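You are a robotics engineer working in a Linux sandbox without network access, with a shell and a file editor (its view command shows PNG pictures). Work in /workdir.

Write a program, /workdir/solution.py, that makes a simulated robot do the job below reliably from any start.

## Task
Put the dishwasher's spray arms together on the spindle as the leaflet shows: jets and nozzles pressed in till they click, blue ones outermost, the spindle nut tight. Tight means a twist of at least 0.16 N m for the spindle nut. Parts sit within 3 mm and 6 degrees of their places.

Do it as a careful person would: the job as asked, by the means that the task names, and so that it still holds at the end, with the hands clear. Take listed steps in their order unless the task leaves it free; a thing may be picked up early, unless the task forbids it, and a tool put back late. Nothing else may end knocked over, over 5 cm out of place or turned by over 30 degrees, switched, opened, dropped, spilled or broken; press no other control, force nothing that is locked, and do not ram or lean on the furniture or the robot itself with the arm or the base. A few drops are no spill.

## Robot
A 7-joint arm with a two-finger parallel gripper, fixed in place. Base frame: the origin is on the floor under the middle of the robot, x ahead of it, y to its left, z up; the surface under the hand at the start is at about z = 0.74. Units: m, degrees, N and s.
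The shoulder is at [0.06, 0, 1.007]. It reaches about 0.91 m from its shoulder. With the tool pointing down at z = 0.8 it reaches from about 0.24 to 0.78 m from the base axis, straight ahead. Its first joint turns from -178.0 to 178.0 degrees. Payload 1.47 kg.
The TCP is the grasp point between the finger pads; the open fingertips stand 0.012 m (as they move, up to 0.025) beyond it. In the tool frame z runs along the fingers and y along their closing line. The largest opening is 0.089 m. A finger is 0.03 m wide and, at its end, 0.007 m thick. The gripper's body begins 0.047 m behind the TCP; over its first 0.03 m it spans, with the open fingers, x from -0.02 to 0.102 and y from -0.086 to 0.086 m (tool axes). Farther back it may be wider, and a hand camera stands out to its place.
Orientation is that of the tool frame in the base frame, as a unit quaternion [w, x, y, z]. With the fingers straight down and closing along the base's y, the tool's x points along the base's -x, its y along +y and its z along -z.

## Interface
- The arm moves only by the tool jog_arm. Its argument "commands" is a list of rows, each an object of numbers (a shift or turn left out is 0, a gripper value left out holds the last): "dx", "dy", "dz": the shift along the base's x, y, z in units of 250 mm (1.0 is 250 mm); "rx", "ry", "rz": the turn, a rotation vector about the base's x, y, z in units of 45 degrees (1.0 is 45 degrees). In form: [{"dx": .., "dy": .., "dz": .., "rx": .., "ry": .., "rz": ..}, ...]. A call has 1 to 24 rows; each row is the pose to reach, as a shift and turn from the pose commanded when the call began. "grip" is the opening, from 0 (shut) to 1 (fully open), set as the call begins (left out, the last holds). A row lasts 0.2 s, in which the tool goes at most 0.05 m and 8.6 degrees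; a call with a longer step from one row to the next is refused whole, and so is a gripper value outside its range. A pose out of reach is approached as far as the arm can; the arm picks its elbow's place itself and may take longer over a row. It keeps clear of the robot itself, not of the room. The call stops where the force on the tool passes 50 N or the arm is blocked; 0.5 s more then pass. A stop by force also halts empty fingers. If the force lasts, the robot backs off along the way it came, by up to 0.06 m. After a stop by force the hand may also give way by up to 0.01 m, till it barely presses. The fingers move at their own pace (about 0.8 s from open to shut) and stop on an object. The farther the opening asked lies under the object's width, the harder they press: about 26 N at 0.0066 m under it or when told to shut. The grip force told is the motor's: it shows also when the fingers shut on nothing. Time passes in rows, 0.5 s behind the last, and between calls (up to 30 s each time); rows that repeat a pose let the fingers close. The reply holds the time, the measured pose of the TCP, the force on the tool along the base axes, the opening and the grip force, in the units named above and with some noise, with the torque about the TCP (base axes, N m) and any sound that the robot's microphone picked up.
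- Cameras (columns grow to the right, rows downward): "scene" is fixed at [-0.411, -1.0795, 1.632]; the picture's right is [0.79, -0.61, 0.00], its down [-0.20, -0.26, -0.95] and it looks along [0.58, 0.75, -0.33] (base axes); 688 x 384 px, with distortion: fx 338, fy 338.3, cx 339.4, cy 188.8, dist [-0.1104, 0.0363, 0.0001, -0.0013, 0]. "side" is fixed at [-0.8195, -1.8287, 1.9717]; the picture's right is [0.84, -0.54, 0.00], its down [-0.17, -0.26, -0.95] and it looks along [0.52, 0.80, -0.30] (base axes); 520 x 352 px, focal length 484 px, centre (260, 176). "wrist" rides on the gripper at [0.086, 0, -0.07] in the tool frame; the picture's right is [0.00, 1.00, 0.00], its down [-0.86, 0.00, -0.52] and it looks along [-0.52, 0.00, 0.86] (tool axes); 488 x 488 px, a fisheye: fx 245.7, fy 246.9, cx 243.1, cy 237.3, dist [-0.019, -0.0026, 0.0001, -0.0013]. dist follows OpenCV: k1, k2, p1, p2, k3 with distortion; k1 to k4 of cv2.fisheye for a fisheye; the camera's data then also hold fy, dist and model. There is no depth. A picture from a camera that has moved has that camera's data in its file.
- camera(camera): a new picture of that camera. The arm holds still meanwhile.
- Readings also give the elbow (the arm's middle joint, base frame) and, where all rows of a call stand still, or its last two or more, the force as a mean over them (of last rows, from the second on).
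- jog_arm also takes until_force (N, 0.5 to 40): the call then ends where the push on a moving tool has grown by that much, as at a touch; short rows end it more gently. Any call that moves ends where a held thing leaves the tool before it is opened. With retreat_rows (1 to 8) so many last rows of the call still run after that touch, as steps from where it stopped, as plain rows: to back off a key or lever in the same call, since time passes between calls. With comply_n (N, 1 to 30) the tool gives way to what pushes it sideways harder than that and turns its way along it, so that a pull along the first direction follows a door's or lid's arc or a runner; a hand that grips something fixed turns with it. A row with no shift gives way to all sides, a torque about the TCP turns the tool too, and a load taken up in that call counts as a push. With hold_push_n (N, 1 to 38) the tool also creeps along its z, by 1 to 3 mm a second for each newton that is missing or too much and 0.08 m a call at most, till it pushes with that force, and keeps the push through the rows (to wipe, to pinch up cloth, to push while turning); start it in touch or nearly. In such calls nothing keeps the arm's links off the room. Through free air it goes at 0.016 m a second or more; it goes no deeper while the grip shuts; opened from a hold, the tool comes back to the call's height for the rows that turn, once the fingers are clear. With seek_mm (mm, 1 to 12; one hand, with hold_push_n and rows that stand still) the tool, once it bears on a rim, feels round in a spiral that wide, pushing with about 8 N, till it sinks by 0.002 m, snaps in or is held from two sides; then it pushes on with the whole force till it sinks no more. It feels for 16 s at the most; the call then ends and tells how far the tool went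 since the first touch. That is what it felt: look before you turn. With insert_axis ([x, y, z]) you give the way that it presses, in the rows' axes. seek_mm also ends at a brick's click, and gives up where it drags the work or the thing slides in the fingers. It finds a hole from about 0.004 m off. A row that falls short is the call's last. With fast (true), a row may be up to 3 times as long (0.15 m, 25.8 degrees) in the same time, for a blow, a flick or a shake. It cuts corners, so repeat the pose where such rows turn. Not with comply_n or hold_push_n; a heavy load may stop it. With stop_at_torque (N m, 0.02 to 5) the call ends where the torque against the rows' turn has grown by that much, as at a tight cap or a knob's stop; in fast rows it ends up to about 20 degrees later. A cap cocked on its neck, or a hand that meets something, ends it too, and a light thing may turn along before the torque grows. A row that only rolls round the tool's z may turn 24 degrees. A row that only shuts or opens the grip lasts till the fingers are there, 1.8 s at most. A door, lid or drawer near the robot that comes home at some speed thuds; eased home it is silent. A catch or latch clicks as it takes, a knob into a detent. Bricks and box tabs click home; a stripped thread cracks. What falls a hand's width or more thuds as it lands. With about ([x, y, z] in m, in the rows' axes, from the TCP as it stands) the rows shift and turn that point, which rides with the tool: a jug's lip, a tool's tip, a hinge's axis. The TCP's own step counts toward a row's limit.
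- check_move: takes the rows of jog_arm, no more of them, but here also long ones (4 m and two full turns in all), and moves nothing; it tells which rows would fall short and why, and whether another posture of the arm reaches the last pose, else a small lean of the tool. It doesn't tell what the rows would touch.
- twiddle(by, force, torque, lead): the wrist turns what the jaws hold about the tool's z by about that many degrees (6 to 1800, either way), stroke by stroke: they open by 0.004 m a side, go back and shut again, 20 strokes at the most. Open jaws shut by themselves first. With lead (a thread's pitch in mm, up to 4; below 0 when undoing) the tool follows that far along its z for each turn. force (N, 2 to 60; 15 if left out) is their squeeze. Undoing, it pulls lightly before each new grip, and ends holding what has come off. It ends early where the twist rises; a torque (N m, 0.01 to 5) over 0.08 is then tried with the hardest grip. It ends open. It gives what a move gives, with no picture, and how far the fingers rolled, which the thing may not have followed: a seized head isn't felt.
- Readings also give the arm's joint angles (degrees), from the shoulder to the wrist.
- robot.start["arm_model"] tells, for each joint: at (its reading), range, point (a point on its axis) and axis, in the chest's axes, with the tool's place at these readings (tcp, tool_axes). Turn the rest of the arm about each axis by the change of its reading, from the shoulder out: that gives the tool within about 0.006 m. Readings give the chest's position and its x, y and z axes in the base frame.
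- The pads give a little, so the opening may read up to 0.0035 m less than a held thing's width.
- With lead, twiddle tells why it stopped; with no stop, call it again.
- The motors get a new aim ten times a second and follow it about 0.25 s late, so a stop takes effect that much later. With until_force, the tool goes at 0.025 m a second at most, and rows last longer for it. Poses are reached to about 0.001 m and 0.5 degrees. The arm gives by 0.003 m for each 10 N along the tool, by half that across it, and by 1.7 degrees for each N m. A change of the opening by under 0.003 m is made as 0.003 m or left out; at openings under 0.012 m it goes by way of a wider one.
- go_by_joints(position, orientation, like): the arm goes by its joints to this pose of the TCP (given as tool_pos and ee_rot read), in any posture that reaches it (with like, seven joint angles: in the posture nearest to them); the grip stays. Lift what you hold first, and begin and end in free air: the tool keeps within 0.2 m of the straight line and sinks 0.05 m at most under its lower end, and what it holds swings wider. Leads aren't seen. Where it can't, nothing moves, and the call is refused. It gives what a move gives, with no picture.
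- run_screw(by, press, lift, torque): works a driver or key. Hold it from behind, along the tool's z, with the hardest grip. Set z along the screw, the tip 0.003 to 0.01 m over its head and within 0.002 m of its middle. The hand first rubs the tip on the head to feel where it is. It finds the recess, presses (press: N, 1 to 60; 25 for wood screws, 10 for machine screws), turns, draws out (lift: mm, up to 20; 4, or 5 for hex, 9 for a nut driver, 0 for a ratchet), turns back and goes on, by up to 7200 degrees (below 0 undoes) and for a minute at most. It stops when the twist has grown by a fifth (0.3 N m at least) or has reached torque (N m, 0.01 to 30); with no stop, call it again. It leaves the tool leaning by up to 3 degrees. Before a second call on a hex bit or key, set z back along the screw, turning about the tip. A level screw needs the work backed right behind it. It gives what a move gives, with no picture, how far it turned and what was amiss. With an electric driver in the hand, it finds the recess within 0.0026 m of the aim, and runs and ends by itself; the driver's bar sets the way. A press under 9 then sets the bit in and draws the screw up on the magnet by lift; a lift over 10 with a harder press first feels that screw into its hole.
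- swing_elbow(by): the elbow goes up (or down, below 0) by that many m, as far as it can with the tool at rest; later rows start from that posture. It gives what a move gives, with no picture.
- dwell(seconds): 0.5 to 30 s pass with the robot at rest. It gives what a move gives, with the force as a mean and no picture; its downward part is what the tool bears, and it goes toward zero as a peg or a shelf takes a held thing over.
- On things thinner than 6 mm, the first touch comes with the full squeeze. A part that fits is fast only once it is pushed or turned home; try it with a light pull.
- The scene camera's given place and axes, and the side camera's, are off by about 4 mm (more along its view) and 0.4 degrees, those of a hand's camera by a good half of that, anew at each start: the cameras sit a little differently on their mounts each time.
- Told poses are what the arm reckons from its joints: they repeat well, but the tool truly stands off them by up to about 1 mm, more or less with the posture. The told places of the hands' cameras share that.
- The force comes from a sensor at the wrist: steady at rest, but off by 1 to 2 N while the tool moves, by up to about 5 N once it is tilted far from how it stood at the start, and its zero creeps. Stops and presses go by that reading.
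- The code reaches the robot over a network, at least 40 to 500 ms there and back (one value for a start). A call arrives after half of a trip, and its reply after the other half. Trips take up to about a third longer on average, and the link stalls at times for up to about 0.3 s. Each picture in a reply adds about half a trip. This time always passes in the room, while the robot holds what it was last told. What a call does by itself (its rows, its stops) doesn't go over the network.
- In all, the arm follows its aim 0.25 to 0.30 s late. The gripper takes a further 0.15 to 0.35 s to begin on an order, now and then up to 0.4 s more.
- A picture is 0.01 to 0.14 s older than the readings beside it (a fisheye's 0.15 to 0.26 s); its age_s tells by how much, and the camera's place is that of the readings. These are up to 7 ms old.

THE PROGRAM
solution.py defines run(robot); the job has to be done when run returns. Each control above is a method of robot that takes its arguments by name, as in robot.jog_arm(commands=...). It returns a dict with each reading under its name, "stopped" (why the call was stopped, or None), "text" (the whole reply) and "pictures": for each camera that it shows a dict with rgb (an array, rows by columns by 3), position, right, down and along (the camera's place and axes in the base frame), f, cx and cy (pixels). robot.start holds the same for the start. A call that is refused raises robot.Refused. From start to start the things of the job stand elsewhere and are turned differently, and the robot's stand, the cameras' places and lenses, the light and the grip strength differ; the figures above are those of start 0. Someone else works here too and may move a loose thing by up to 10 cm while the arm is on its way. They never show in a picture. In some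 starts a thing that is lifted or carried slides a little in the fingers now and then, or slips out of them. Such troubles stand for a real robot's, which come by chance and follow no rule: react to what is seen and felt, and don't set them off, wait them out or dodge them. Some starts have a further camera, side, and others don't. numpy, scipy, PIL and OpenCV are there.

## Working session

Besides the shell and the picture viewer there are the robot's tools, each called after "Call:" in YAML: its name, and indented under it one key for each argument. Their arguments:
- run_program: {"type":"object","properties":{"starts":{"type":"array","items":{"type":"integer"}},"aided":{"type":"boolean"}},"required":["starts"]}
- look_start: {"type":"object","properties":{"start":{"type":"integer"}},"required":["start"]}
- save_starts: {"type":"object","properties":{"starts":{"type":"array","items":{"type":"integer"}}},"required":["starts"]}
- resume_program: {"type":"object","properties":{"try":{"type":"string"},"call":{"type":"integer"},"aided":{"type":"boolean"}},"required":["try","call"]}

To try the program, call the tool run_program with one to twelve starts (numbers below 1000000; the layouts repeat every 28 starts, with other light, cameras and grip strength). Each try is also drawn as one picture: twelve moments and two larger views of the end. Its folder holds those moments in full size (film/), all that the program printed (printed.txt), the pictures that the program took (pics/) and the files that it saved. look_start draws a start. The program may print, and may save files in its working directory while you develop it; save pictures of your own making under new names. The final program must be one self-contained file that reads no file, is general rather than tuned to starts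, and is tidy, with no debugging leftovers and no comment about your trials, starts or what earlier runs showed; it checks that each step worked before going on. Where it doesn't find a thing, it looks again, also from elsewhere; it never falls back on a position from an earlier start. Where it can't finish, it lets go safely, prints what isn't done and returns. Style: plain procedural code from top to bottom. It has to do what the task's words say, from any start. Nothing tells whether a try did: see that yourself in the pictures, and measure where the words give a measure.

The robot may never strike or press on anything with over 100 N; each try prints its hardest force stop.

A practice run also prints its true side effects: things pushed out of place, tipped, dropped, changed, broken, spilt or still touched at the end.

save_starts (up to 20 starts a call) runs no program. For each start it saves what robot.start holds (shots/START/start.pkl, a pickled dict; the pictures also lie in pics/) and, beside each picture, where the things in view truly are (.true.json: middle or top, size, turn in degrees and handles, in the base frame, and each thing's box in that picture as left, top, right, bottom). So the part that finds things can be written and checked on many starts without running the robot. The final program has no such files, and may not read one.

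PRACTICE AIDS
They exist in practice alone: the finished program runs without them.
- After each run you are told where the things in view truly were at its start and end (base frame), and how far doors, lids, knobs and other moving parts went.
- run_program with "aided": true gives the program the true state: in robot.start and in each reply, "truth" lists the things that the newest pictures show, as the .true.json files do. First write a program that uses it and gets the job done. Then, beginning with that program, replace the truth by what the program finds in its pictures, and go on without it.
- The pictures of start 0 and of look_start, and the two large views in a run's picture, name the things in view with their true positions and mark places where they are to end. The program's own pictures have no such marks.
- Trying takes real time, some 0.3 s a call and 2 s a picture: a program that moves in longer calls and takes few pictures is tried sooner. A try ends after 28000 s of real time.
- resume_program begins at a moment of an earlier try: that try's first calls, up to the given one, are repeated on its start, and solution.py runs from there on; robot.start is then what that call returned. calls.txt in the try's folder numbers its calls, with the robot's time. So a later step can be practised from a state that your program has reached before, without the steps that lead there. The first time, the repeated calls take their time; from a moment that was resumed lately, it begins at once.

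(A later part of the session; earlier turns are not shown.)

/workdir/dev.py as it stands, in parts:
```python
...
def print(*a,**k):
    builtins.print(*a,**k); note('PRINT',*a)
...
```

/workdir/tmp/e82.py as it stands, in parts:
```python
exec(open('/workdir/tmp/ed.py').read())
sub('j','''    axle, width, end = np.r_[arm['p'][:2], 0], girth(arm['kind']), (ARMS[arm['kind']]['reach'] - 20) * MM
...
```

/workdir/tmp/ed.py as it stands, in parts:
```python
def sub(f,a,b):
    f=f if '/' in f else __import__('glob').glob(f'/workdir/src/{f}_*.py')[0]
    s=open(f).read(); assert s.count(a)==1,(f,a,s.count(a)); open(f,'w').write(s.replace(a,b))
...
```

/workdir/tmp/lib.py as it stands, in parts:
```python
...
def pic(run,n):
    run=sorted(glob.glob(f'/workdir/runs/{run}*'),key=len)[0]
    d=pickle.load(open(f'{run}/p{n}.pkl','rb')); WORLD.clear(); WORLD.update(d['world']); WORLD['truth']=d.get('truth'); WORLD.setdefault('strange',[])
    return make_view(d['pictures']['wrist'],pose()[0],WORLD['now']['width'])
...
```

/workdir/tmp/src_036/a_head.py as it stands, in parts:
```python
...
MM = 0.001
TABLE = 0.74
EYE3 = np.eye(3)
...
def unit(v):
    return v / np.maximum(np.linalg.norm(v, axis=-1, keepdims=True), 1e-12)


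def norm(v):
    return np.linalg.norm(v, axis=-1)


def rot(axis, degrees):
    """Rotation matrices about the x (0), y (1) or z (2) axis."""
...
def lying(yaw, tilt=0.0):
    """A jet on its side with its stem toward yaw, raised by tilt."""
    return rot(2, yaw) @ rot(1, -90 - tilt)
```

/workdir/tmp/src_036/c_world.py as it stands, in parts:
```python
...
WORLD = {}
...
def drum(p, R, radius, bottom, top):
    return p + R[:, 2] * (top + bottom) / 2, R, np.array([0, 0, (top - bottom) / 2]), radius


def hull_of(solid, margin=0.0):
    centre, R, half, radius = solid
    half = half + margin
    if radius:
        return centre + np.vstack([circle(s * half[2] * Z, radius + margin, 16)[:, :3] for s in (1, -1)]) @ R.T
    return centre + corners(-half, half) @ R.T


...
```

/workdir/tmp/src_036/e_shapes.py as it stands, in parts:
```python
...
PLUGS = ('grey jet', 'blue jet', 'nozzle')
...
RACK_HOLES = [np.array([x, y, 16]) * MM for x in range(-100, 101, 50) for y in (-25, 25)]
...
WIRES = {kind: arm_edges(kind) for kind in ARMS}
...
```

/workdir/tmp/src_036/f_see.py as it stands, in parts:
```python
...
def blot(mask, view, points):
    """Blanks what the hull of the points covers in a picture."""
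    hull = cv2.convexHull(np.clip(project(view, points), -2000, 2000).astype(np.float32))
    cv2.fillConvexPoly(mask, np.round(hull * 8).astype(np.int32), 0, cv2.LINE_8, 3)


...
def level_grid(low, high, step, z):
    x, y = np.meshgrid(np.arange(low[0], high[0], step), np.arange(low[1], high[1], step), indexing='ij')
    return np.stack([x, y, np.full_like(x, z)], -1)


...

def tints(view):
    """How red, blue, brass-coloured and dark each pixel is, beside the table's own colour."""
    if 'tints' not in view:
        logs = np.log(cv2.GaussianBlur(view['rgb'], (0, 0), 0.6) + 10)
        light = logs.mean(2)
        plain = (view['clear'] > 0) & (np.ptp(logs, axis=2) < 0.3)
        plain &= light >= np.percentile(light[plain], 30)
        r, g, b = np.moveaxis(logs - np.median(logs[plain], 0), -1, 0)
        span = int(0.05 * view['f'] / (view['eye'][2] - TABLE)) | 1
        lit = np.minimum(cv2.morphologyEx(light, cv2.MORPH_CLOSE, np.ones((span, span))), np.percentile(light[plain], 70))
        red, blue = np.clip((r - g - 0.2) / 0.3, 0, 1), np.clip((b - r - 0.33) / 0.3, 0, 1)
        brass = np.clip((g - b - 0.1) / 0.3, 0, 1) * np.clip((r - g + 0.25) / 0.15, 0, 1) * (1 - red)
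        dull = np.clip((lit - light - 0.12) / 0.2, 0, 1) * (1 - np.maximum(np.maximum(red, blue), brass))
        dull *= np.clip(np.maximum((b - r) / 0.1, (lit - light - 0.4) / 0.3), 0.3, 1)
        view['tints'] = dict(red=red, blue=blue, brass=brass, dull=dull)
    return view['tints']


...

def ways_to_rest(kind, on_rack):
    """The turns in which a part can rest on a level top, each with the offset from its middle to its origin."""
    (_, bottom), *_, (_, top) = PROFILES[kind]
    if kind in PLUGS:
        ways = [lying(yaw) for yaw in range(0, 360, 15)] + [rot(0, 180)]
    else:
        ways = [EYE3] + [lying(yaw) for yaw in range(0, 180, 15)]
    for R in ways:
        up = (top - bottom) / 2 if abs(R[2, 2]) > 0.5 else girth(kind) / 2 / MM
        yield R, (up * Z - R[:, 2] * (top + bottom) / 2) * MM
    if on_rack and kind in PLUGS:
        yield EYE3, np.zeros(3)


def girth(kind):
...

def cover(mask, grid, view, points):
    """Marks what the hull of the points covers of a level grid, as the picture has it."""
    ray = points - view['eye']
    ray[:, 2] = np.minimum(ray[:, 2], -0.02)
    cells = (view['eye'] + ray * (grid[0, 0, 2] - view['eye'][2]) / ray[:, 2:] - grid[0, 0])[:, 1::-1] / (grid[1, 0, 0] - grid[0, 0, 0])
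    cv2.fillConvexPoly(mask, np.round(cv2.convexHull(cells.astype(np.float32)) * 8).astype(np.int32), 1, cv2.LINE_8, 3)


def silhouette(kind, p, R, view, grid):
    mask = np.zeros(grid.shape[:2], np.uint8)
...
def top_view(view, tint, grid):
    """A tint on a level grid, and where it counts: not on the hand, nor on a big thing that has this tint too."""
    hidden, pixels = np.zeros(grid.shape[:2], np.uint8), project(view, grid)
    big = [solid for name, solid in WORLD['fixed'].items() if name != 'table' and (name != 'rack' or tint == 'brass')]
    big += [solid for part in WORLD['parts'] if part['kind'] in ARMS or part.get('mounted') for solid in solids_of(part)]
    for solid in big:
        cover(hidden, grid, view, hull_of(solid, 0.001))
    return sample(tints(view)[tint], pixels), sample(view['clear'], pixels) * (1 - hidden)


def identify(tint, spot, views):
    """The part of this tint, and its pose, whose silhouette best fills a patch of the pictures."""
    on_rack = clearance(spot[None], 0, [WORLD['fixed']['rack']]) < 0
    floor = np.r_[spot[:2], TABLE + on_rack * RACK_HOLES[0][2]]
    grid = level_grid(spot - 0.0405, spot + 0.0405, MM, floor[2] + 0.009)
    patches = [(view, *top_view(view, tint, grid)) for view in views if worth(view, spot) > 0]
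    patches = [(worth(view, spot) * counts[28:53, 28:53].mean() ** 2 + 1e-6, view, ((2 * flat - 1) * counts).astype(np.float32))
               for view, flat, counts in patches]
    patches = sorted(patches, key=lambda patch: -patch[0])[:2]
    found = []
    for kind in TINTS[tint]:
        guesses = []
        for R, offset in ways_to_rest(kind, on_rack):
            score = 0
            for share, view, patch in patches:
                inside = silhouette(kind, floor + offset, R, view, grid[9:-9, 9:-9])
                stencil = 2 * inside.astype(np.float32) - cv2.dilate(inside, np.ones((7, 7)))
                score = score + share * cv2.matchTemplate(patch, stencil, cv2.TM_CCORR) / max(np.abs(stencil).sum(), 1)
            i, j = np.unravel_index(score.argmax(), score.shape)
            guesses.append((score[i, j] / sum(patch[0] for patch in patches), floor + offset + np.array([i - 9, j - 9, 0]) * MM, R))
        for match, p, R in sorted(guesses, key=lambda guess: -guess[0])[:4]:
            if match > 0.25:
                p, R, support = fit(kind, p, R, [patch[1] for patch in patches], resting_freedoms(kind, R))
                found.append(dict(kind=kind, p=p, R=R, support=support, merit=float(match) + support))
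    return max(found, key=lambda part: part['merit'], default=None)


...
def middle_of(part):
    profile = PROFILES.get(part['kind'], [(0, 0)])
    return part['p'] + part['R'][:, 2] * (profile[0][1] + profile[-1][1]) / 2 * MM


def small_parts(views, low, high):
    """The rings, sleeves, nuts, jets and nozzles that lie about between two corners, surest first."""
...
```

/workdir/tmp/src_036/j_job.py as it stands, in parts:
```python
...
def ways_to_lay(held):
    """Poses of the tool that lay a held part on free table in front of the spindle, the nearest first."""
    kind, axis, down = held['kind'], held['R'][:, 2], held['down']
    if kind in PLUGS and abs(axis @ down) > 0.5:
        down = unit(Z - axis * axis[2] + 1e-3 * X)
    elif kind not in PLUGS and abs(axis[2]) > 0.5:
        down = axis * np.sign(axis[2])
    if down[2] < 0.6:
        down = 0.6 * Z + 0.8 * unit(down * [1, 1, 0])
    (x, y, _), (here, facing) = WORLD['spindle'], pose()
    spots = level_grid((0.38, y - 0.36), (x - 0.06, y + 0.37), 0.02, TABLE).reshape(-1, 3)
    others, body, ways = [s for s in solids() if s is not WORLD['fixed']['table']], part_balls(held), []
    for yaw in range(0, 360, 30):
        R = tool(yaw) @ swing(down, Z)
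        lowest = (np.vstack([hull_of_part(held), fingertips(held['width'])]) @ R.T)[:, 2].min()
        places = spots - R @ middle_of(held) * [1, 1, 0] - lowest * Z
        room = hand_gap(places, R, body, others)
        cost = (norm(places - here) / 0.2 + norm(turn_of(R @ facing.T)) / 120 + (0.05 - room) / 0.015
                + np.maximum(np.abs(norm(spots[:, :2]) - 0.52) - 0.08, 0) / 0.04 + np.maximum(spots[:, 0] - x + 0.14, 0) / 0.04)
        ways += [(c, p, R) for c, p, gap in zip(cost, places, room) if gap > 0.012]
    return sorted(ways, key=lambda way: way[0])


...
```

```bash
cd /workdir && sed -n 341,700p src/j_job.py
```

```text
def carry(seat):
    """Brings the held part over its seat, and returns a picture from there that shows it as it was thought to be."""
    held = WORLD['held']
    for _ in range(3):
        if not hover(held, seat):
            raise Trouble(f"the {held['kind']} cannot be brought to its place in this grasp")
        before, view = dict(held), look()
        if measure_held(view) and norm(held['p'] - before['p']) < 0.003 and angle_between(held['R'][:, 2], before['R'][:, 2]) < 4:
            return view
    raise Trouble(f"the {held['kind']} has shifted in the fingers")


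def aimed(held, p, axis=Z):
    """The tool's pose that puts a held part at p with its axis along the given one, by the least turn."""
    R = WORLD['aim'][1] @ held['R']
    return hand_for(held, p, swing(R[:, 2], axis) @ R)


def height_over(p):
    return held_pose()[0][2] - p[2]


def lower(by, force, step=0.003):
    """Goes down till something bears with this force."""
    return line(WORLD['aim'][0] - by * Z, step=step, until_force=force)


def thread_on(kind):
    """Lowers a ring, an arm or a sleeve down the spindle till it bears on its seat."""
    seat = seat_on_spindle(kind)
    fetch(kind, seat)
    carry(seat)
    line(*aimed(WORLD['held'], seat['p'] + (seat['rise'] - 0.008) * Z))
    for _ in range(4):
        lower(height_over(seat['p']) + 0.008, 7, 0.005)
        note('seated', (held_pose()[0] - seat['p']) / MM)
        if height_over(seat['p']) < 0.012:
            turn = wrapped(2 * (heading(held_pose()[1][:, 0]) - heading(seat['R'][:, 0]))) / 2
            WORLD['parts'].append(dict(kind=kind, p=seat['p'], R=rot(2, turn) @ seat['R'], mounted=True, slope=0, filled=[], standing=[]))
            let_go(0.012)
            line(pose()[0] + 0.03 * Z)
            return
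        seek(6, 4)
    raise Trouble(f'the {kind} sticks on the spindle')


def standing_proud(kind, arm, hole, views):
    """How far a jet or a nozzle stands proud of its hole; None if there is none."""
    seat, tilt = seat_in_arm(arm, hole), arm['R'] @ rot(1, -np.degrees(arm['slope']))
    base = seat['p'] + seat['raised'] * Z + hole[2] * (tilt[:, 2] - Z)
    PROFILES['head'], RIMS['head'] = PROFILES[kind][3:], RIMS[kind]
    freedoms = shifts(0.7 * MM, X, Y) + shifts(1.5 * MM, Z) + turns(2, X, Y)
    p, _, support = max((fit('head', base + h * MM * Z, tilt, close_views(views, base, 2), freedoms) for h in (0, 2.5, 5, 7.5)), key=lambda t: t[2])
    note('proud', kind, support, (p - base) / MM)
    return p[2] - base[2] if support > 0.52 else None


def push_home(kind, arm, hole):
    """Presses a jet or a nozzle that stands in its hole with the shut fingers, with their ends or their side."""
    top = PROFILES[kind][-1][1] * MM
    faces = [dict(kind=kind, p=(tip_of(0) + top) * Z, R=rot(0, 180)), dict(kind=kind, p=np.array([-0.0145 - top, 0, tip_of(0) - 0.01]), R=rot(1, 90))]
    grip(0)
    for force in (22, 29, 36):
        seat = seat_in_arm(arm, hole)
        face = next((face for face in faces if hover(face, dict(seat, rise=seat['rise'] + 0.01))), None)
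        if not face:
            raise Trouble(f'the hand has no room to press the {kind}')
        measure_arm(arm, [look()])
        seat = seat_in_arm(arm, hole)
        line(*aimed(face, seat['p'] + (seat['rise'] - 0.013) * Z + MM * seat['outward'], seat['tilt'] @ Z))
        lower(0.045, force, 0.002)
        line(pose()[0] + (seat['sag'] + 0.008) * Z, step=0.004)
        line(pose()[0] + 0.025 * Z)
        if WORLD['clicked']:
            return
    proud = standing_proud(kind, arm, hole, look_at_arms())
    if proud is None:
        arm['standing'] = []
    if proud is None or proud > 0.002:
        raise Trouble(f'the {kind} does not click')


def tip_from(arm, hole):
    """By a new picture, the way from a hole to the tip of the jet or nozzle that presses on the arm, and the camera's ray there."""
    view = look()
    if not measure_held(view):
        raise Trouble(f"the {WORLD['held']['kind']} has shifted in the fingers")
    p, R = arm_pose(arm, [view], [np.sign(hole[0]) * np.degrees(ARMS[arm['kind']]['tips'])])
    at, turn = held_pose()
    tip = at - 0.010 * turn[:, 2]
    note('tip', (tip - p - R @ hole) @ R * [np.sign(hole[0]), np.sign(hole[0]), 1] / MM, 'axis', turn[:, 2] @ R * 57.3)
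    return tip - p - R @ hole, tip - view['eye']


def enter(arm, hole, attempt):
    """Brings the held jet or nozzle into its hole; True once it has sunk in.

    A tip that meets the rim of a hole kicks a light arm aside. So a nozzle, and a jet that has missed, is set down on the
    hub's side of the hole, where its push steadies the arm, and is slid outward from there.
    """
    held, seat = WORLD['held'], seat_in_arm(arm, hole)
    axis, short = seat['tilt'] @ Z, 0.004 if attempt or held['kind'] == 'nozzle' else 0
    spot, low = seat['p'] - short * seat['outward'] + 0.010 * axis, seat['p'] - seat['sag'] * Z
    line(*aimed(held, spot + (seat['rise'] - 0.019) * Z, axis))
    lower(seat['rise'] + seat['sag'], 5 if short else 8)
    note('high', height_over(low) / MM)
    if WORLD['clicked'] or (not short and 0 < height_over(low) < 0.0055):
        return True
    miss, ray = tip_from(arm, hole)
    if miss[2] + height_over(low) < 0.004 and norm(miss[:2]) < 0.005:
        return True
    error = ray * (miss @ axis) / (ray @ axis)
    if norm(error) > 0.006:
        return False
    held['p'], miss = held['p'] - error @ pose()[1], miss - error
    inward, aside = -miss @ seat['outward'], norm(np.cross(miss, seat['outward']))
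    note('deck', inward / MM, aside / MM)
    if inward > 0.012 or aside > max(0.6 * inward, MM):
        return False
    deck, least = pose()[0][2], 0.004
    slide(0.3 * MM * seat['outward'] - miss, 3)
    borne = lower(0.012, 5, 0.002)
    if attempt and deck - pose()[0][2] < least:
        seek(8, 3)
        least = 0.0065
    note('drop', (deck - pose()[0][2]) / MM)
    return WORLD['clicked'] or (borne and deck - pose()[0][2] > least)


def set_in(kind, arm, hole):
    """Fetches a jet or a nozzle, sets it into its hole and pushes as hard as the fingers hold it.

    Without a click it may as well stand on the arm's deck, so it is set in twice more before the fingers let go.
    """
    fetch(kind, seat_in_arm(arm, hole))
    held, pushes = WORLD['held'], 0
    for attempt in range(6):
        measure_arm(arm, [carry(seat_in_arm(arm, hole))])
        seat = seat_in_arm(arm, hole)
        if enter(arm, hole, attempt):
            pushes += 1
            if not WORLD['clicked']:
                lower(0.03, 19, 0.002)
            if WORLD['clicked'] or pushes == 3:
                break
        line(pose()[0] + (seat['rise'] - height_over(seat['p'])) * Z, step=0.006)
    else:
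        raise Trouble(f'the {kind} does not find its hole')
    WORLD['held'], arm['standing'] = None, [hole]
    askew = wrapped(2 * (heading(arm['R'][:, 0]) - HEADINGS[arm['kind']])) / 2
    if abs(askew) < 3:
        arm.update(p=seat_on_spindle(arm['kind'])['p'], R=rot(2, -askew) @ arm['R'])
    line(*aimed(held, seat_in_arm(arm, hole)['p']), step=0.005)
    let_go()
    line(WORLD['aim'][0] + 0.03 * Z)


def press_in(kind, arm, hole):
    """Puts a jet or a nozzle into its hole, or goes on with one that stands there, till it has clicked."""
    missing = WORLD['failures'] and len(loose_parts(kind)) < WORLD['todo'].count(kind)
    if missing and standing_proud(kind, arm, hole, look_at_arms()) is not None:
        arm['standing'] = [hole]
    if not WORLD['clicked'] and not arm['standing']:
        set_in(kind, arm, hole)
    if not WORLD['clicked']:
        push_home(kind, arm, hole)
    arm.update(filled=arm['filled'] + [hole], standing=[])


def nut_height():
    """How high the nut stands on the spindle, by a picture taken between the open fingers; None if it does not show."""
    view, guess = look(), pose()[0][2] - TABLE - tip_of(girth('nut')) - 0.002
    freedoms = shifts(0.5 * MM, X, Y) + shifts(2 * MM, Z) + turns(1, X, Y)
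    p, _, support = max((fit('nut', WORLD['spindle'] + (guess + h * MM) * Z, EYE3, [view], freedoms) for h in (0, 3, -3, 6, -6)), key=lambda t: t[2])
    note('nut height', support, (p - WORLD['spindle']) / MM)
    return p[2] - TABLE if support > 0.35 else None


def start_nut():
    """Sets the nut on the spindle's thread."""
    seat = seat_on_spindle('nut')
    fetch('nut', seat)
    carry(seat)
    line(*aimed(WORLD['held'], seat['p'] + 0.011 * Z))
    for _ in range(3):
        lower(height_over(seat['p']) + 0.005, 4, 0.002)
        note('nut', (held_pose()[0] - seat['p']) / MM)
        if height_over(seat['p']) < 0.0035:
            WORLD['parts'].append(dict(kind='nut', p=seat['p'], R=EYE3, mounted=True, grasp=pose()))
            WORLD['held'] = None
            return
        seek(5, 3)
    raise Trouble('the nut does not go onto the spindle')


def screw_on():
    """Turns the nut down the spindle's thread till it is tight; where it binds or does not catch, it is turned back first."""
    if not mounted_part('nut'):
        start_nut()
    else:
        p, R = mounted_part('nut')['grasp']
        grip(girth('nut') + 0.014)
        travel(p + 0.04 * Z, R)
        line(p - 0.003 * Z, step=0.004, until_force=4)
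    before = np.inf
    for _ in range(8):
        tight = 'twist' in (command('twiddle', by=1260, lead=1.25, torque=0.28)['stopped'] or '')
        if WORLD['now']['width'] < girth('nut'):
            forget(mounted_part('nut'))
            raise Trouble('the nut has come off the spindle')
        height = nut_height()
        show('nut')
        if tight and (height is None or height < 0.1145):
            line(pose()[0] + 0.04 * Z)
            return
        if tight or (height is not None and height > max(before - MM, 0.116)):
            command('twiddle', by=-270, lead=-1.25)
            grip(0)
            lower(0.006, 4, 0.002)
        before = height or before
    raise Trouble('the nut does not get tight')


# ---------------------------------------------------------------- the job

def steps():
    """The leaflet's steps, each as the part's kind and, for a jet or a nozzle, its arm and hole."""
    wide, narrow = holes_of('wide arm'), holes_of('narrow arm')
    return ([('ring', None, None), ('wide arm', None, None)]
            + [('grey jet', 'wide arm', hole) for hole in wide[:4]] + [('blue jet', 'wide arm', hole) for hole in wide[4:]]
            + [('spacer', None, None), ('narrow arm', None, None)]
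            + [('nozzle', 'narrow arm', hole) for hole in narrow] + [('nut', None, None)])


def inspect(arm):
    """Looks at a filled arm from above, and tells of any jet or nozzle that does not show in its place."""
    views = look_at_arms()
    for kind, name, hole in steps():
        if name == arm['kind'] and standing_proud(kind, arm, hole, views) is None:
            print(f'a {kind} in the {name} has clicked, but does not show in its place')


def do_step(kind, arm, hole):
    if kind != 'nut' and mounted_part(kind):
        return
    if kind == 'wide arm':
        clear_the_way()
    if kind in ('spacer', 'nut') and WORLD['failures'] < 2 and not mounted_part(kind):
        inspect(mounted_arms()[-1])
        square_arms()
    if kind == 'nut':
        screw_on()
    elif arm:
        press_in(kind, mounted_part(arm), hole)
    else:
        thread_on(kind)


def free_hand():
    """After a step has gone wrong: lets go of what is fixed, takes the hand up, and lays down what it still carries."""
    command('dwell', seconds=1)
    if WORLD['held'] and (WORLD['clicked'] or WORLD['now']['width'] < WORLD['held']['width'] - 0.004):
        WORLD['held'] = None
    if not WORLD['held'] and WORLD['now']['grip_force'] > 5 and WORLD['now']['width'] > 0.004:
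        let_go()
    if pose()[0][2] < TABLE + 0.17:
        line(pose()[0] + 0.03 * Z, step=0.01)
    doubt_arms()
    if WORLD['held']:
        lay_down()


def take_stock(again):
    """Looks over the whole work place, and finds the parts that are still to be put in."""
    if 'spindle' not in WORLD:
        first_look()
    if mounted_arms():
        look_at_arms()
    survey(scan(again))
    note(overview())


def withdraw():
    """Ends with the hand empty and well above the table."""
    try:
        free_hand()
    except Trouble:
        if WORLD['held']:
            lower(pose()[0][2] - TABLE, 5, 0.005)
            let_go(0.012)
    travel(*camera_over(0.5, 0, 1.12, 15))


def run(robot):
    WORLD.update(robot=robot, now=robot.start, eye=CAMERA_AT, axes=CAMERA_AXES, parts=[], strange=[], held=None, failed=[], taken=[], clicked=False,
                 failures=0, todo=[step[0] for step in steps()], fixed={'table': block((0.65, 0, TABLE - 0.1), (0.42, 1.5, 0.1))})
    WORLD['aim'] = pose()
    todo, known = steps(), False
    while todo and WORLD['failures'] < 8:
        try:
            if WORLD['failures']:
                free_hand()
            if not known:
                take_stock(max(WORLD['failures'] - 1, 0))
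                known = True
            note('STEP', todo[0])
            do_step(*todo[0])
            todo.pop(0)
            WORLD.update(failures=0, clicked=False, todo=[step[0] for step in todo])
        except (Trouble, ValueError) as trouble:
            print(f'{todo[0][0]}: {trouble}')
            WORLD['failures'] += 1
            known = False
    if todo:
        print('not done:', ', '.join(WORLD['todo']))
    try:
        withdraw()
    except (Trouble, ValueError) as trouble:
        print(trouble)
```

```bash
cd /workdir && cat tmp/t73.py tmp/lib.py tmp/ed.py tmp/t65.py dev.py build.py; ls -d */ ; ls tries 2>/dev/null | tail -15
```

```text
exec(open('/workdir/tmp/lib.py').read())
ims=[]
for n in (675,677,679,681,668,688):
    v=pic('036_start63',n); c,R,half,_=WORLD['fixed']['rack']
    g=level_grid(c[:2]-[0.14,0.06],c[:2]+[0.14,0.06],0.5*MM,TABLE+0.016)
    im=sample(v['rgb'],project(v,g),cv2.INTER_CUBIC)
    print(n,v['eye'],worth(v,c))
    ims.append(np.clip(im,0,255).astype(np.uint8)[:,::-1,::-1])
cv2.imwrite('/workdir/tmp/a.png',np.hstack(ims))
import sys,pickle,glob,time; sys.path.insert(0,'/workdir')
import build
exec(build.src)
np.set_printoptions(precision=2,suppress=True,linewidth=200)
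def note(*a): print('   ',*['%.2f'%x if isinstance(x,float) else x for x in a])
def pic(run,n):
    run=sorted(glob.glob(f'/workdir/runs/{run}*'),key=len)[0]
    d=pickle.load(open(f'{run}/p{n}.pkl','rb')); WORLD.clear(); WORLD.update(d['world']); WORLD['truth']=d.get('truth'); WORLD.setdefault('strange',[])
    return make_view(d['pictures']['wrist'],pose()[0],WORLD['now']['width'])
_NAMES={'ring':'bearing ring','spacer':'spacer sleeve','nut':'spindle nut','grey jet':'grey wash jet','blue jet':'blue drive jet','nozzle':'brass rinse nozzle','wide arm':'wide wash arm','narrow arm':'narrow rinse arm'}
def check_held():
    h=WORLD['held']; p,R=held_pose(); c=middle_of(dict(h,p=p,R=R))+(R[:,2]*ARMS[h['kind']]['top']/2*MM if h['kind'] in ARMS else 0)
    T=[t for t in WORLD['truth'] or [] if t['name']==_NAMES[h['kind']]]
    if not T: return 'no truth'
    t=min(T,key=lambda t:norm(c-t['centre'])); return f"true-est (tool) {np.round((t['centre']-c)@pose()[1]/MM,1)} tilt true {t['tilt']} est {angle_between(R[:,2],Z):.1f}"
def sub(f,a,b):
    f=f if '/' in f else __import__('glob').glob(f'/workdir/src/{f}_*.py')[0]
    s=open(f).read(); assert s.count(a)==1,(f,a,s.count(a)); open(f,'w').write(s.replace(a,b))
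def between(f,a,b,new):
    f=__import__('glob').glob(f'/workdir/src/{f}_*.py')[0]
    s=open(f).read(); i=s.index(a); j=s.index(b,i); open(f,'w').write(s[:i]+new+s[j:])
exec(open('/workdir/tmp/lib.py').read())
def note(*a): pass
import multiprocessing as mp
def job(run):
    try:
        ns=[l.split()[0] for l in open(f'{run}/log.txt') if 'PIC look<scan' in l][:8]
        name=run.split('/')[-1]; views=[];T={}
        for n in ns:
            views.append(pic(name,n))
            for t in WORLD['truth'] or []:
                if t['name'] in _NAMES.values(): T[(t['name'],tuple(np.round(t['centre'],2)))]=t
        WORLD['strange']=[]; WORLD['fixed'].pop('leaflet',None)
        survey(views)
        errs=[]
        for p in loose_parts():
            ts=[t for t in T.values() if t['name']==_NAMES[p['kind']]]
            errs.append(min([norm((middle_of(p)-t['centre'])[:2]) for t in ts],default=9)*1e3)
        return f"{name} n={len(errs)} maxerr {max(errs):.1f} minmerit {min(p['merit'] for p in loose_parts() if p['kind'] not in ARMS):.2f} strange {len(WORLD['strange'])} "+' '.join('%.0f'%((abs(s[0][1]-WORLD['spindle'][1])-s[2][1])*1e3) for s in WORLD['strange'])
    except Exception as e: return f'{run} {e!r}'
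runs=sorted(sum([glob.glob(f'/workdir/runs/{r}_start*') for r in sys.argv[1:]],[]))
runs=[r for r in runs if __import__('os').path.exists(r+'/log.txt')]
with mp.Pool(3) as P:
    for s in P.imap(job,runs): print(s,flush=True)
import pickle, builtins, time
np.set_printoptions(precision=2,suppress=True,linewidth=200)
_log=open('log.txt','w'); _n=[0,0]
def note(*a):
    _log.write('    '+' '.join('%.2f'%x if isinstance(x,float) else str(x) for x in a)+'\n'); _log.flush()
def print(*a,**k):
    builtins.print(*a,**k); note('PRINT',*a)
_STD=('time_s','tool_pos','ee_rot','wrist_f','moment','width','grip_f','joint','elbow','chest','stopped','mean force')
_NAMES={'ring':'bearing ring','spacer':'spacer sleeve','nut':'spindle nut','grey jet':'grey wash jet','blue jet':'blue drive jet','nozzle':'brass rinse nozzle','wide arm':'wide wash arm','narrow arm':'narrow rinse arm'}
class Spy:
    def __init__(s,robot): s.r=robot; s.Refused=robot.Refused; s.start=robot.start; s.truth=robot.start.get('truth',[])
    def __getattr__(s,name):
        def f(**kw):
            import sys
            fr=sys._getframe(1); who=[]; aim=fr.f_locals.get('aim')
            while fr and len(who)<3:
                if fr.f_code.co_name not in('command','<listcomp>','do_step'): who.append(fr.f_code.co_name)
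                fr=fr.f_back
            try: r=getattr(s.r,name)(**kw)
            except s.Refused as e: note('REFUSED',name,e,kw.get('like'),joints()); raise
            _n[0]+=1
            if name=='camera':
                s.truth=r.get('truth',[]); W={k:v for k,v in WORLD.items() if k!='robot'}
                pickle.dump(dict(r,pose=WORLD['now'],world=W),open(f'p{_n[0]}.pkl','wb')); _log.write(f'{_n[0]} PIC {"<".join(who)} cpu {time.process_time():.0f}\n')
            else:
                extra=[l[:400] for l in r['text'].split('\n') if l and not l.startswith(_STD)]
                opt={k:v for k,v in kw.items() if k not in('commands','position','orientation','like','grip')}
                err='' if aim is None else np.round((r['tool_pos']-aim[0])/MM,1)
                _log.write(f"{_n[0]} {r['time_s']:.0f}s {'<'.join(who)} {opt or ''} {np.round(np.array(r['tool_pos'])/MM,1)} e{err} F{r['wrist_force']} w{r['width']*1e3:.1f} {(r['stopped'] or '').replace('the force on the tool changed by as much as was asked','touch')[:200]} {extra or ''}"+(f" q{np.round(r['joint angles'])}" if name=='go_by_joints' else '')+'\n')
            _log.flush(); return r
        return f
def show(*names):
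    for t in WORLD['robot'].truth:
        if any(n in t['name'] for n in names) and t['centre'][2]>0.77 and 'leaf' not in t['name']: note('T',t['name'],t['centre'],t['yaw'],t['tilt'],t['foot_top_z'])
def check_held():
    h=WORLD['held']; p,R=held_pose(); c=middle_of(dict(h,p=p,R=R))+(R[:,2]*ARMS[h['kind']]['top']/2*MM if h['kind'] in ARMS else 0)
    T=[t for t in WORLD['robot'].truth if t['name']==_NAMES[h['kind']]]
    if not T: return 'no truth'
    t=min(T,key=lambda t:norm(c-t['centre'])); return f"true-est (tool) {np.round((t['centre']-c)@pose()[1]/MM,1)} tilt true {t['tilt']} est {angle_between(R[:,2],Z):.1f}"
def overview():
    return '\n    '.join(f"{p['kind']} {np.round((middle_of(p)-WORLD['spindle'])/MM)} Rz {p['R'][2,2]:.2f} m {p.get('merit',0):.2f}" for p in loose_parts())
_run=run
def run(robot):
    import os
    note('cwd',os.getcwd()); _run(Spy(robot))
def resume(robot,run,n):
    WORLD.update(pickle.load(open(f'/workdir/runs/{run}/p{n}.pkl','rb'))['world']); WORLD.update(robot=Spy(robot),now=robot.start); WORLD['aim']=pose()
import glob,sys,re
src=''.join(open(f).read() for f in sorted(glob.glob('/workdir/src/[a-z]_*.py'))).rstrip()+'\n'
if __name__=='__main__':
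    if len(sys.argv)==1: src=re.sub(r'^ +(note|show)\(.*\n','',src,flags=re.M)
    open('/workdir/solution.py','w').write(src+''.join('\n'+open(f).read() for f in sys.argv[1:]))
pics/
runs/
shots/
src/
start0/
tmp/
```

```bash
cd /workdir && python3 tmp/t73.py; grep -n "PRINT\|TAKE\|STEP" runs/036_start63/log.txt | cut -c1-220 | tail -40
```

```text
675 [ 0.73 -0.01  1.03] 0.3915502130425231
677 [0.73 0.19 1.03] 0.509477242025511
679 [0.53 0.19 1.03] 0.2518768784319582
681 [ 0.53 -0.01  1.03] 0.20234721164902536
668 [ 0.67 -0.15  1.06] 0.12727787844964045
688 [ 0.67 -0.15  1.06] 0.12640262623803214
543:    PRINT grey jet: no grey jet could be taken
583:    STEP ('grey jet', 'wide arm', array([-0.1 ,  0.  ,  0.02]))
584:    TAKE grey jet [539.32 -68.22 751.98] axis [ 0. -0. -1.] tool [-0. -0. -1.] total 0.87 False
601:    PRINT grey jet: something has been put in the way
611:    PRINT grey jet: something has been put in the way
614:    PRINT grey jet: stopped in row 1: the force on the tool passed its limit at 50 N (the readings are from after the stop); the commanded pose is now the measured one
659:    STEP ('grey jet', 'wide arm', array([-0.1 ,  0.  ,  0.02]))
660:    TAKE grey jet [435.94 -92.19 749.08] axis [-0.18  0.98 -0.03] tool [ 0.02 -0.09 -1.  ] total 1.88 False
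684:    STEP ('blue jet', 'wide arm', array([0.15, 0.  , 0.02]))
685:    TAKE blue jet [515.82 213.2  748.97] axis [ 0.01 -1.   -0.02] tool [ 0. -0. -1.] total 2.49 False
715:    STEP ('blue jet', 'wide arm', array([-0.15,  0.  ,  0.02]))
716:    TAKE blue jet [ 518.83 -255.54  748.96] axis [-0.49  0.87 -0.01] tool [ 0.04 -0.08 -1.  ] total 1.31 False
744:    STEP ('spacer', None, None)
756:    TAKE spacer [ 562.82 -408.42  751.81] axis [0. 0. 1.] tool [ 0.  0. -1.] total 0.10 False
777:    STEP ('narrow arm', None, None)
778:    TAKE narrow arm [ 810.84 -154.41  740.21] axis [0. 0. 1.] tool [ 0.21 -0.   -0.98] total 5.60 False
802:    STEP ('nozzle', 'narrow arm', array([0.06, 0.  , 0.01]))
803:    TAKE nozzle [512.24 -81.35 747.45] axis [ 0.5   0.87 -0.03] tool [ 0.  0. -1.] total 2.45 False
846:    STEP ('nozzle', 'narrow arm', array([-0.06,  0.  ,  0.01]))
847:    TAKE nozzle [536.07  88.98 747.48] axis [-0.89 -0.46 -0.02] tool [-0. -0. -1.] total 3.88 False
886:    STEP ('nozzle', 'narrow arm', array([0.12, 0.  , 0.01]))
887:    TAKE nozzle [438.78   4.93 747.44] axis [ 0.87 -0.5  -0.01] tool [ 0. -0. -1.] total 1.10 False
926:    STEP ('nozzle', 'narrow arm', array([-0.12,  0.  ,  0.01]))
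927:    TAKE nozzle [702.81 239.21 747.39] axis [ 0.89 -0.46 -0.03] tool [ 0. -0. -1.] total 1.16 False
941:    PRINT nozzle: the held thing left the tool; the commanded pose is now the measured one
968:    STEP ('nozzle', 'narrow arm', array([-0.12,  0.  ,  0.01]))
975:    PRINT nozzle: no nozzle is to be seen
1004:    STEP ('nozzle', 'narrow arm', array([-0.12,  0.  ,  0.01]))
1031:    PRINT nozzle: no nozzle is to be seen
1056:    STEP ('nozzle', 'narrow arm', array([-0.12,  0.  ,  0.01]))
1082:    PRINT nozzle: no nozzle is to be seen
1111:    STEP ('nozzle', 'narrow arm', array([-0.12,  0.  ,  0.01]))
1138:    PRINT nozzle: no nozzle is to be seen
1163:    STEP ('nozzle', 'narrow arm', array([-0.12,  0.  ,  0.01]))
1189:    PRINT nozzle: no nozzle is to be seen
1218:    STEP ('nozzle', 'narrow arm', array([-0.12,  0.  ,  0.01]))
1245:    PRINT nozzle: no nozzle is to be seen
1270:    STEP ('nozzle', 'narrow arm', array([-0.12,  0.  ,  0.01]))
1296:    PRINT nozzle: no nozzle is to be seen
1297:    PRINT not done: nozzle, nut
```

View /workdir/tmp/a.png

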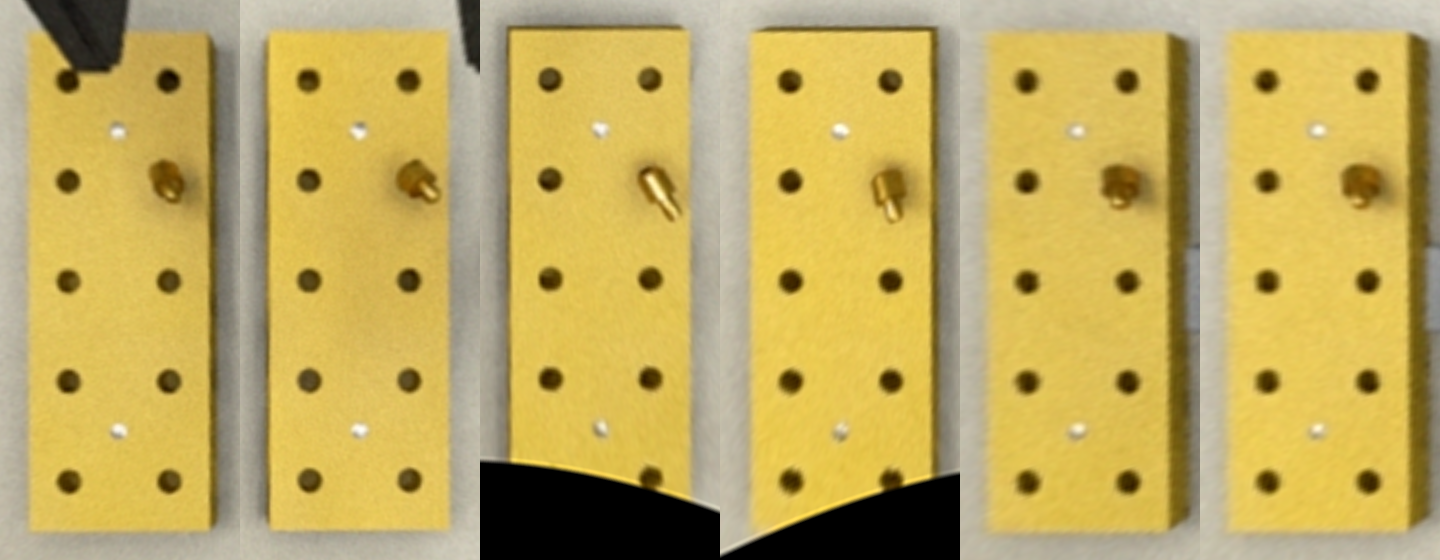

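```bash
cd /workdir && cat > tmp/e1.py <<'EOF'
exec(open('/workdir/tmp/ed.py').read())
sub('j',"down = unit(Z - axis * axis[2] + 1e-3 * X)","down = unit(Z - axis * axis[2] - 0.1 * X)")
sub('j',"""        down = 0.6 * Z + 0.8 * unit(down * [1, 1, 0])
""","""        down = 0.6 * Z + 0.8 * unit(down * [1, 1, 0])
    down = unit(np.minimum(down, [0.18 * down[2], 1, 1]))
""")
sub('f',"""    if kind in PLUGS:
        ways = [lying(yaw) for yaw in range(0, 360, 15)] + [rot(0, 180)]
    else:
        ways = [EYE3] + [lying(yaw) for yaw in range(0, 180, 15)]
""","""    if kind in PLUGS:
        ways = [EYE3, rot(0, 180)] + [lying(yaw) for yaw in range(0, 360, 15)]
    else:
        ways = [EYE3] + [lying(yaw) for yaw in range(0, 180, 15)]
""")
sub('f',"""        yield EYE3, np.zeros(3)
""","""        yield EYE3, np.zeros(3)
        yield from ((lying(yaw, 40), lying(yaw, 40)[:, 2] * -0.0015 + 0.007 * Z) for yaw in range(0, 360, 20))
""")
sub('f',"""        dull = np.clip((lit""","""        off_rack = np.ones_like(light)
        blot(off_rack, view, rack_top())
        if not off_rack.all():
            brass *= np.maximum(off_rack, np.clip((np.percentile(light[off_rack == 0], 60) - light - 0.2) / 0.15, 0, 1))
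        dull = np.clip((lit""")
sub('f',"""def tints(view):
    \"\"\"How red, blue, brass-coloured and dark each pixel is, beside the table's own colour.\"\"\"""","""def rack_top(margin=0.0):
    return hull_of(WORLD['fixed']['rack'], margin)[1::2]


def tints(view):
    \"\"\"How red, blue, brass-coloured and dark each pixel is, beside the table's own colour. On the yellow rack, brass is what is darker.\"\"\"""")
sub('f',"def cover(mask, grid, view, points):","def cover(mask, grid, view, points, mark=1):")
sub('f',"astype(np.int32), 1, cv2.LINE_8, 3)\n\n\ndef silh","astype(np.int32), mark, cv2.LINE_8, 3)\n\n\ndef silh")
sub('f',"""    big = [solid for name, solid in WORLD['fixed'].items() if name != 'table' and (name != 'rack' or tint == 'brass')]
""","""    big = [solid for name, solid in WORLD['fixed'].items() if name not in ('table', 'rack')]
    if tint == 'brass':
        centre, R, *_ = WORLD['fixed']['rack']
        cover(hidden, grid, view, hull_of(WORLD['fixed']['rack'], 0.001))
        cover(hidden, grid, view, rack_top(-0.002), 0)
        big += [drum(centre * [1, 1, 0] + TABLE * Z + R @ hole, R, 0.006, 0, 0) for hole in RACK_HOLES]
""")
EOF
python3 tmp/e1.py && cat > tmp/t74.py <<'EOF'
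exec(open('/workdir/tmp/lib.py').read())
import re
ns=[l.split()[0] for l in open('/workdir/runs/036_start63/log.txt') if 'PIC look<scan' in l]
print(ns)
for sel in (ns[-8:],ns[-18:-8]):
    views=[pic('036_start63',n) for n in sel]
    T=[t for t in WORLD['truth'] if 'nozzle' in t['name']]
    c=WORLD['fixed']['rack'][0]
    t0=time.time()
    for p in small_parts(views,c[:2]-0.15,c[:2]+0.15): print(p['kind'],middle_of(p)/MM,p['R'][:,2],p['merit'],p['support'])
    print(time.time()-t0)
for t in T: print(t)
ims=[]
for n in (675,677,679,681,668,688):
    v=pic('036_start63',n); c,R,half,_=WORLD['fixed']['rack']
    g=level_grid(c[:2]-[0.14,0.06],c[:2]+[0.14,0.06],0.5*MM,TABLE+0.016)
    f,cn=top_view(v,'brass',g)
    ims.append((np.dstack([cn*0.3,f*cn,f])*255).astype(np.uint8)[:,::-1])
cv2.imwrite('/workdir/tmp/a.png',np.hstack(ims))
EOF
python3 tmp/t74.py
```

```text
['8', '10', '12', '14', '16', '18', '20', '22', '114', '116', '118', '120', '122', '124', '126', '128', '216', '218', '220', '222', '224', '226', '228', '230', '353', '355', '357', '359', '361', '363', '365', '367', '394', '396', '398', '400', '402', '404', '406', '408', '410', '412', '450', '452', '454', '456', '458', '460', '462', '464', '671', '673', '675', '677', '679', '681', '683', '685', '695', '697', '699', '701', '703', '705', '707', '709', '711', '713', '741', '743', '745', '747', '749', '751', '753', '755', '782', '784', '786', '788', '790', '792', '794', '796', '798', '800', '828', '830', '832', '834', '836', '838', '840', '842', '869', '871', '873', '875', '877', '879', '881', '883', '885', '887', '915', '917', '919', '921', '923', '925', '927', '929']
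nozzle [651.33  74.98 763.47] [0.96 0.26 0.  ] 0.6913805535968175 0.38719775551243835
1.293635606765747
nozzle [655.11  82.24 763.03] [-0.9   0.44 -0.04] 0.9383547243375224 0.5838449762222615
1.0031819343566895
{'name': 'brass rinse nozzle', 'centre': [0.632, -0.26, 0.847], 'size': [0.015, 0.015, 0.023], 'yaw': -23.0, 'tilt': 2, 'foot_top_z': [0.835, 0.859]}
{'name': 'brass rinse nozzle', 'centre': [0.668, -0.206, 0.848], 'size': [0.015, 0.015, 0.023], 'yaw': -63.0, 'tilt': 2, 'foot_top_z': [0.836, 0.86]}
```

View /workdir/tmp/a.png

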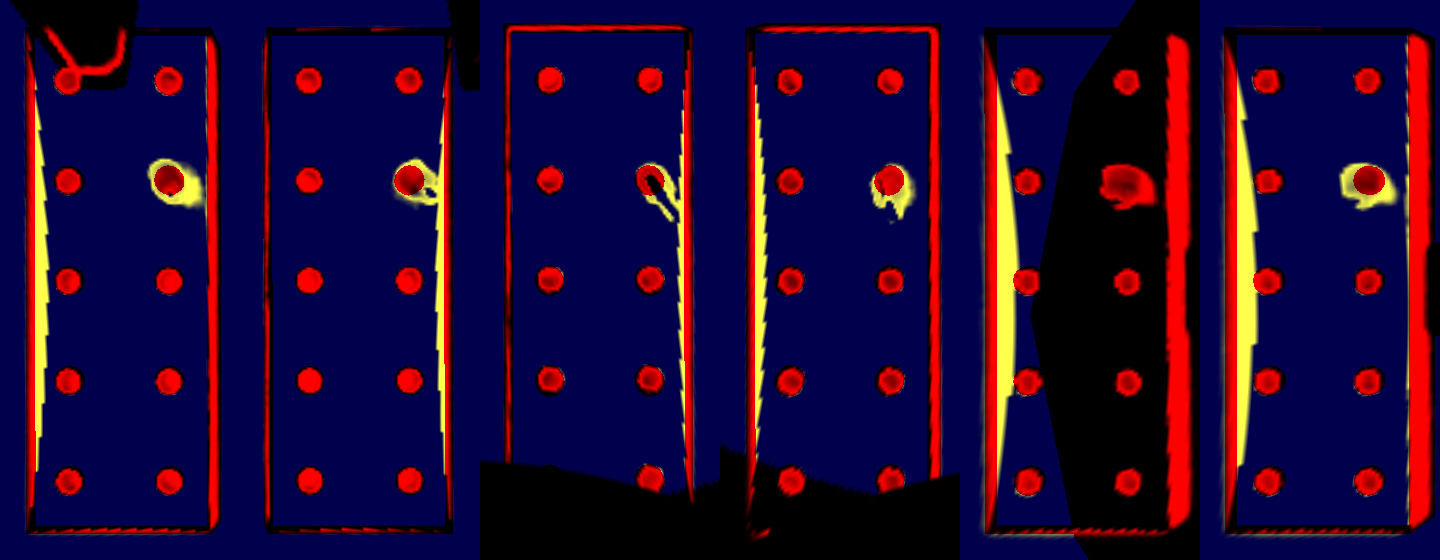

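```bash
cd /workdir && cat > tmp/e2.py <<'EOF'
exec(open('/workdir/tmp/ed.py').read())
sub('f',"""def rack_top(margin=0.0):
    return hull_of(WORLD['fixed']['rack'], margin)[1::2]
""","""def on_rack(points):
    centre, R, half, _ = WORLD['fixed']['rack']
    return centre - half * Z + points @ R.T
""")
sub('f',"""        blot(off_rack, view, rack_top())
        if not off_rack.all():
            brass *= np.maximum(off_rack, np.clip((np.percentile(light[off_rack == 0], 60) - light - 0.2) / 0.15, 0, 1))
""","""        blot(off_rack, view, on_rack(WIRES['rack'][:, :3]))
        if not off_rack.all():
            brass *= np.maximum(off_rack, np.clip((norm(logs - np.median(logs[off_rack == 0], 0)) - 0.35) / 0.25, 0, 1))
""")
sub('f',"On the yellow rack, brass is what is darker.","On the yellow rack, brass is what stands out.")
sub('f',"""        centre, R, *_ = WORLD['fixed']['rack']
        cover(hidden, grid, view, hull_of(WORLD['fixed']['rack'], 0.001))
        cover(hidden, grid, view, rack_top(-0.002), 0)
        big += [drum(centre * [1, 1, 0] + TABLE * Z + R @ hole, R, 0.006, 0, 0) for hole in RACK_HOLES]
""","""        cover(hidden, grid, view, hull_of(WORLD['fixed']['rack'], 0.001))
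        cover(hidden, grid, view, on_rack(WIRES['rack'][:, :3] * [0.98, 0.95, 1]), 0)
        big += [drum(on_rack(hole), EYE3, 0.0055, 0, 0) for hole in RACK_HOLES]
""")
s=open('src/f_see.py').read()
s=s.replace("def ways_to_rest(kind, on_rack)","def ways_to_rest(kind, racked)").replace("if on_rack and kind","if racked and kind").replace("    on_rack = clearance","    racked = clearance").replace("TABLE + on_rack *","TABLE + racked *").replace("ways_to_rest(kind, on_rack)","ways_to_rest(kind, racked)")
open('src/f_see.py','w').write(s)
EOF
python3 tmp/e2.py && python3 tmp/t74.py | tail -n +2; grep -h "nozzle" runs/036_start63/printed.txt | tail -3; python3 - <<'EOF'
exec(open('/workdir/tmp/lib.py').read())
v=pic('036_start63',677)
for t in WORLD['truth']:
    if 'nozzle' in t['name']: print(t)
EOF
```

```text
nozzle [654.55  83.21 763.41] [-0.89  0.46 -0.02] 0.8402443633708865 0.4815412019428454
0.7877326011657715
nozzle [655.11  82.24 763.03] [-0.9   0.44 -0.04] 0.9826584544526602 0.5838449762222615
0.9266159534454346
{'name': 'brass rinse nozzle', 'centre': [0.632, -0.26, 0.847], 'size': [0.015, 0.015, 0.023], 'yaw': -23.0, 'tilt': 2, 'foot_top_z': [0.835, 0.859]}
{'name': 'brass rinse nozzle', 'centre': [0.668, -0.206, 0.848], 'size': [0.015, 0.015, 0.023], 'yaw': -63.0, 'tilt': 2, 'foot_top_z': [0.836, 0.86]}
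nozzle: no nozzle is to be seen
nozzle: no nozzle is to be seen
not done: nozzle, nut
{'name': 'brass rinse nozzle', 'centre': [0.654, 0.082, 0.763], 'size': [0.015, 0.015, 0.023], 'yaw': 28.0, 'tilt': 119, 'foot_top_z': [0.749, 0.778]}
{'name': 'brass rinse nozzle', 'centre': [0.764, -0.047, 0.846], 'size': [0.015, 0.015, 0.023], 'yaw': 159.0, 'tilt': 2, 'foot_top_z': [0.834, 0.858]}
{'name': 'brass rinse nozzle', 'centre': [0.67, -0.206, 0.85], 'size': [0.015, 0.015, 0.023], 'yaw': 118.0, 'tilt': 1, 'foot_top_z': [0.839, 0.862]}
{'name': 'brass rinse nozzle', 'centre': [0.731, -0.103, 0.847], 'size': [0.015, 0.015, 0.023], 'yaw': 119.0, 'tilt': 3, 'foot_top_z': [0.835, 0.859]}
```

View /workdir/tmp/a.png

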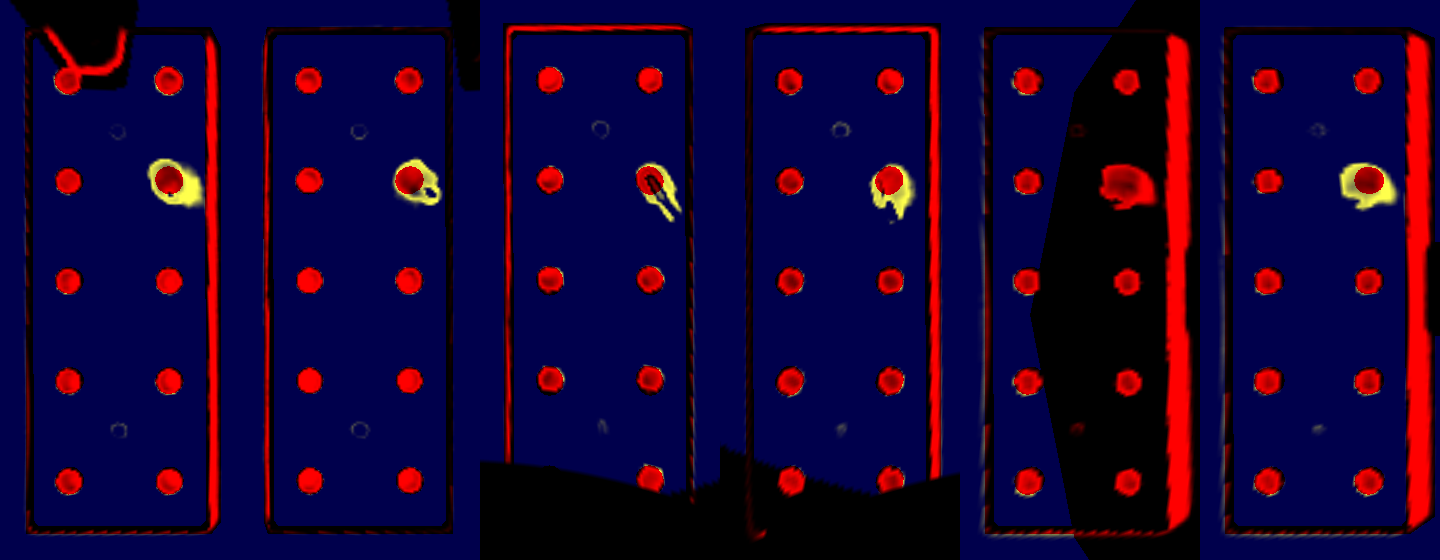

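```bash
cd /workdir && cat > tmp/e3.py <<'EOF'
exec(open('/workdir/tmp/ed.py').read())
sub('f',"yield from ((lying(yaw, 40), lying(yaw, 40)[:, 2] * -0.0015 + 0.007 * Z) for yaw in range(0, 360, 20))","yield from ((lying(yaw, 30), 0.008 * Z) for yaw in range(0, 360, 15))")
EOF
python3 tmp/e3.py; cat > tmp/t75.py <<'EOF'
exec(open('/workdir/tmp/lib.py').read())
ns=[l.split()[0] for l in open('/workdir/runs/036_start63/log.txt') if 'PIC look<scan' in l]
_fit=fit
def fit(*a,**k):
    r=_fit(*a,**k); print('    from',a[1]/MM,a[2][:,2],'->',r[0]/MM,r[1][:,2],round(r[2],2)); return r
for sel in (ns[-8:],ns[-18:-8]):
    views=[pic('036_start63',n) for n in sel]
    c=WORLD['fixed']['rack'][0]
    for p in small_parts(views,c[:2]-0.15,c[:2]+0.15): print(p['kind'],middle_of(p)/MM,p['R'][:,2],p['merit'],p['support'])
EOF
python3 tmp/t75.py
```

```text
    from [655.69  79.74 763.5 ] [-0.71  0.71  0.  ] -> [655.24  81.12 763.5 ] [-0.74  0.68 -0.02] 0.43
    from [655.63  81.8  764.  ] [-0.75  0.43 -0.5 ] -> [656.1   82.33 764.17] [-0.74  0.44 -0.52] 0.86
    from [651.88  84.1  763.5 ] [ 0.5  -0.87  0.  ] -> [652.02  83.21 763.55] [ 0.52 -0.85  0.01] 0.41
    from [655.92  81.05 763.5 ] [-0.87  0.5   0.  ] -> [655.88  82.51 763.43] [-0.89  0.46 -0.02] 0.48
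nozzle [655.    82.99 763.39] [-0.74  0.44 -0.52] 1.2306836999298734 0.8636363636363636
    from [655.63  81.8  764.  ] [-0.75  0.43 -0.5 ] -> [656.46  81.71 764.05] [-0.76  0.41 -0.5 ] 0.68
    from [656.92  82.05 763.5 ] [-0.87  0.5   0.  ] -> [656.46  81.59 763.1 ] [-0.9   0.44 -0.04] 0.58
    from [654.63  80.8  764.  ] [-0.61  0.61 -0.5 ] -> [655.24  80.89 763.88] [-0.68  0.55 -0.49] 0.6
    from [651.63  85.8  764.  ] [ 0.43 -0.75 -0.5 ] -> [652.53  85.92 763.98] [ 0.46 -0.74 -0.5 ] 0.31
nozzle [655.31  82.33 763.3 ] [-0.76  0.41 -0.5 ] 1.0982906955139455 0.6759005248091603
```

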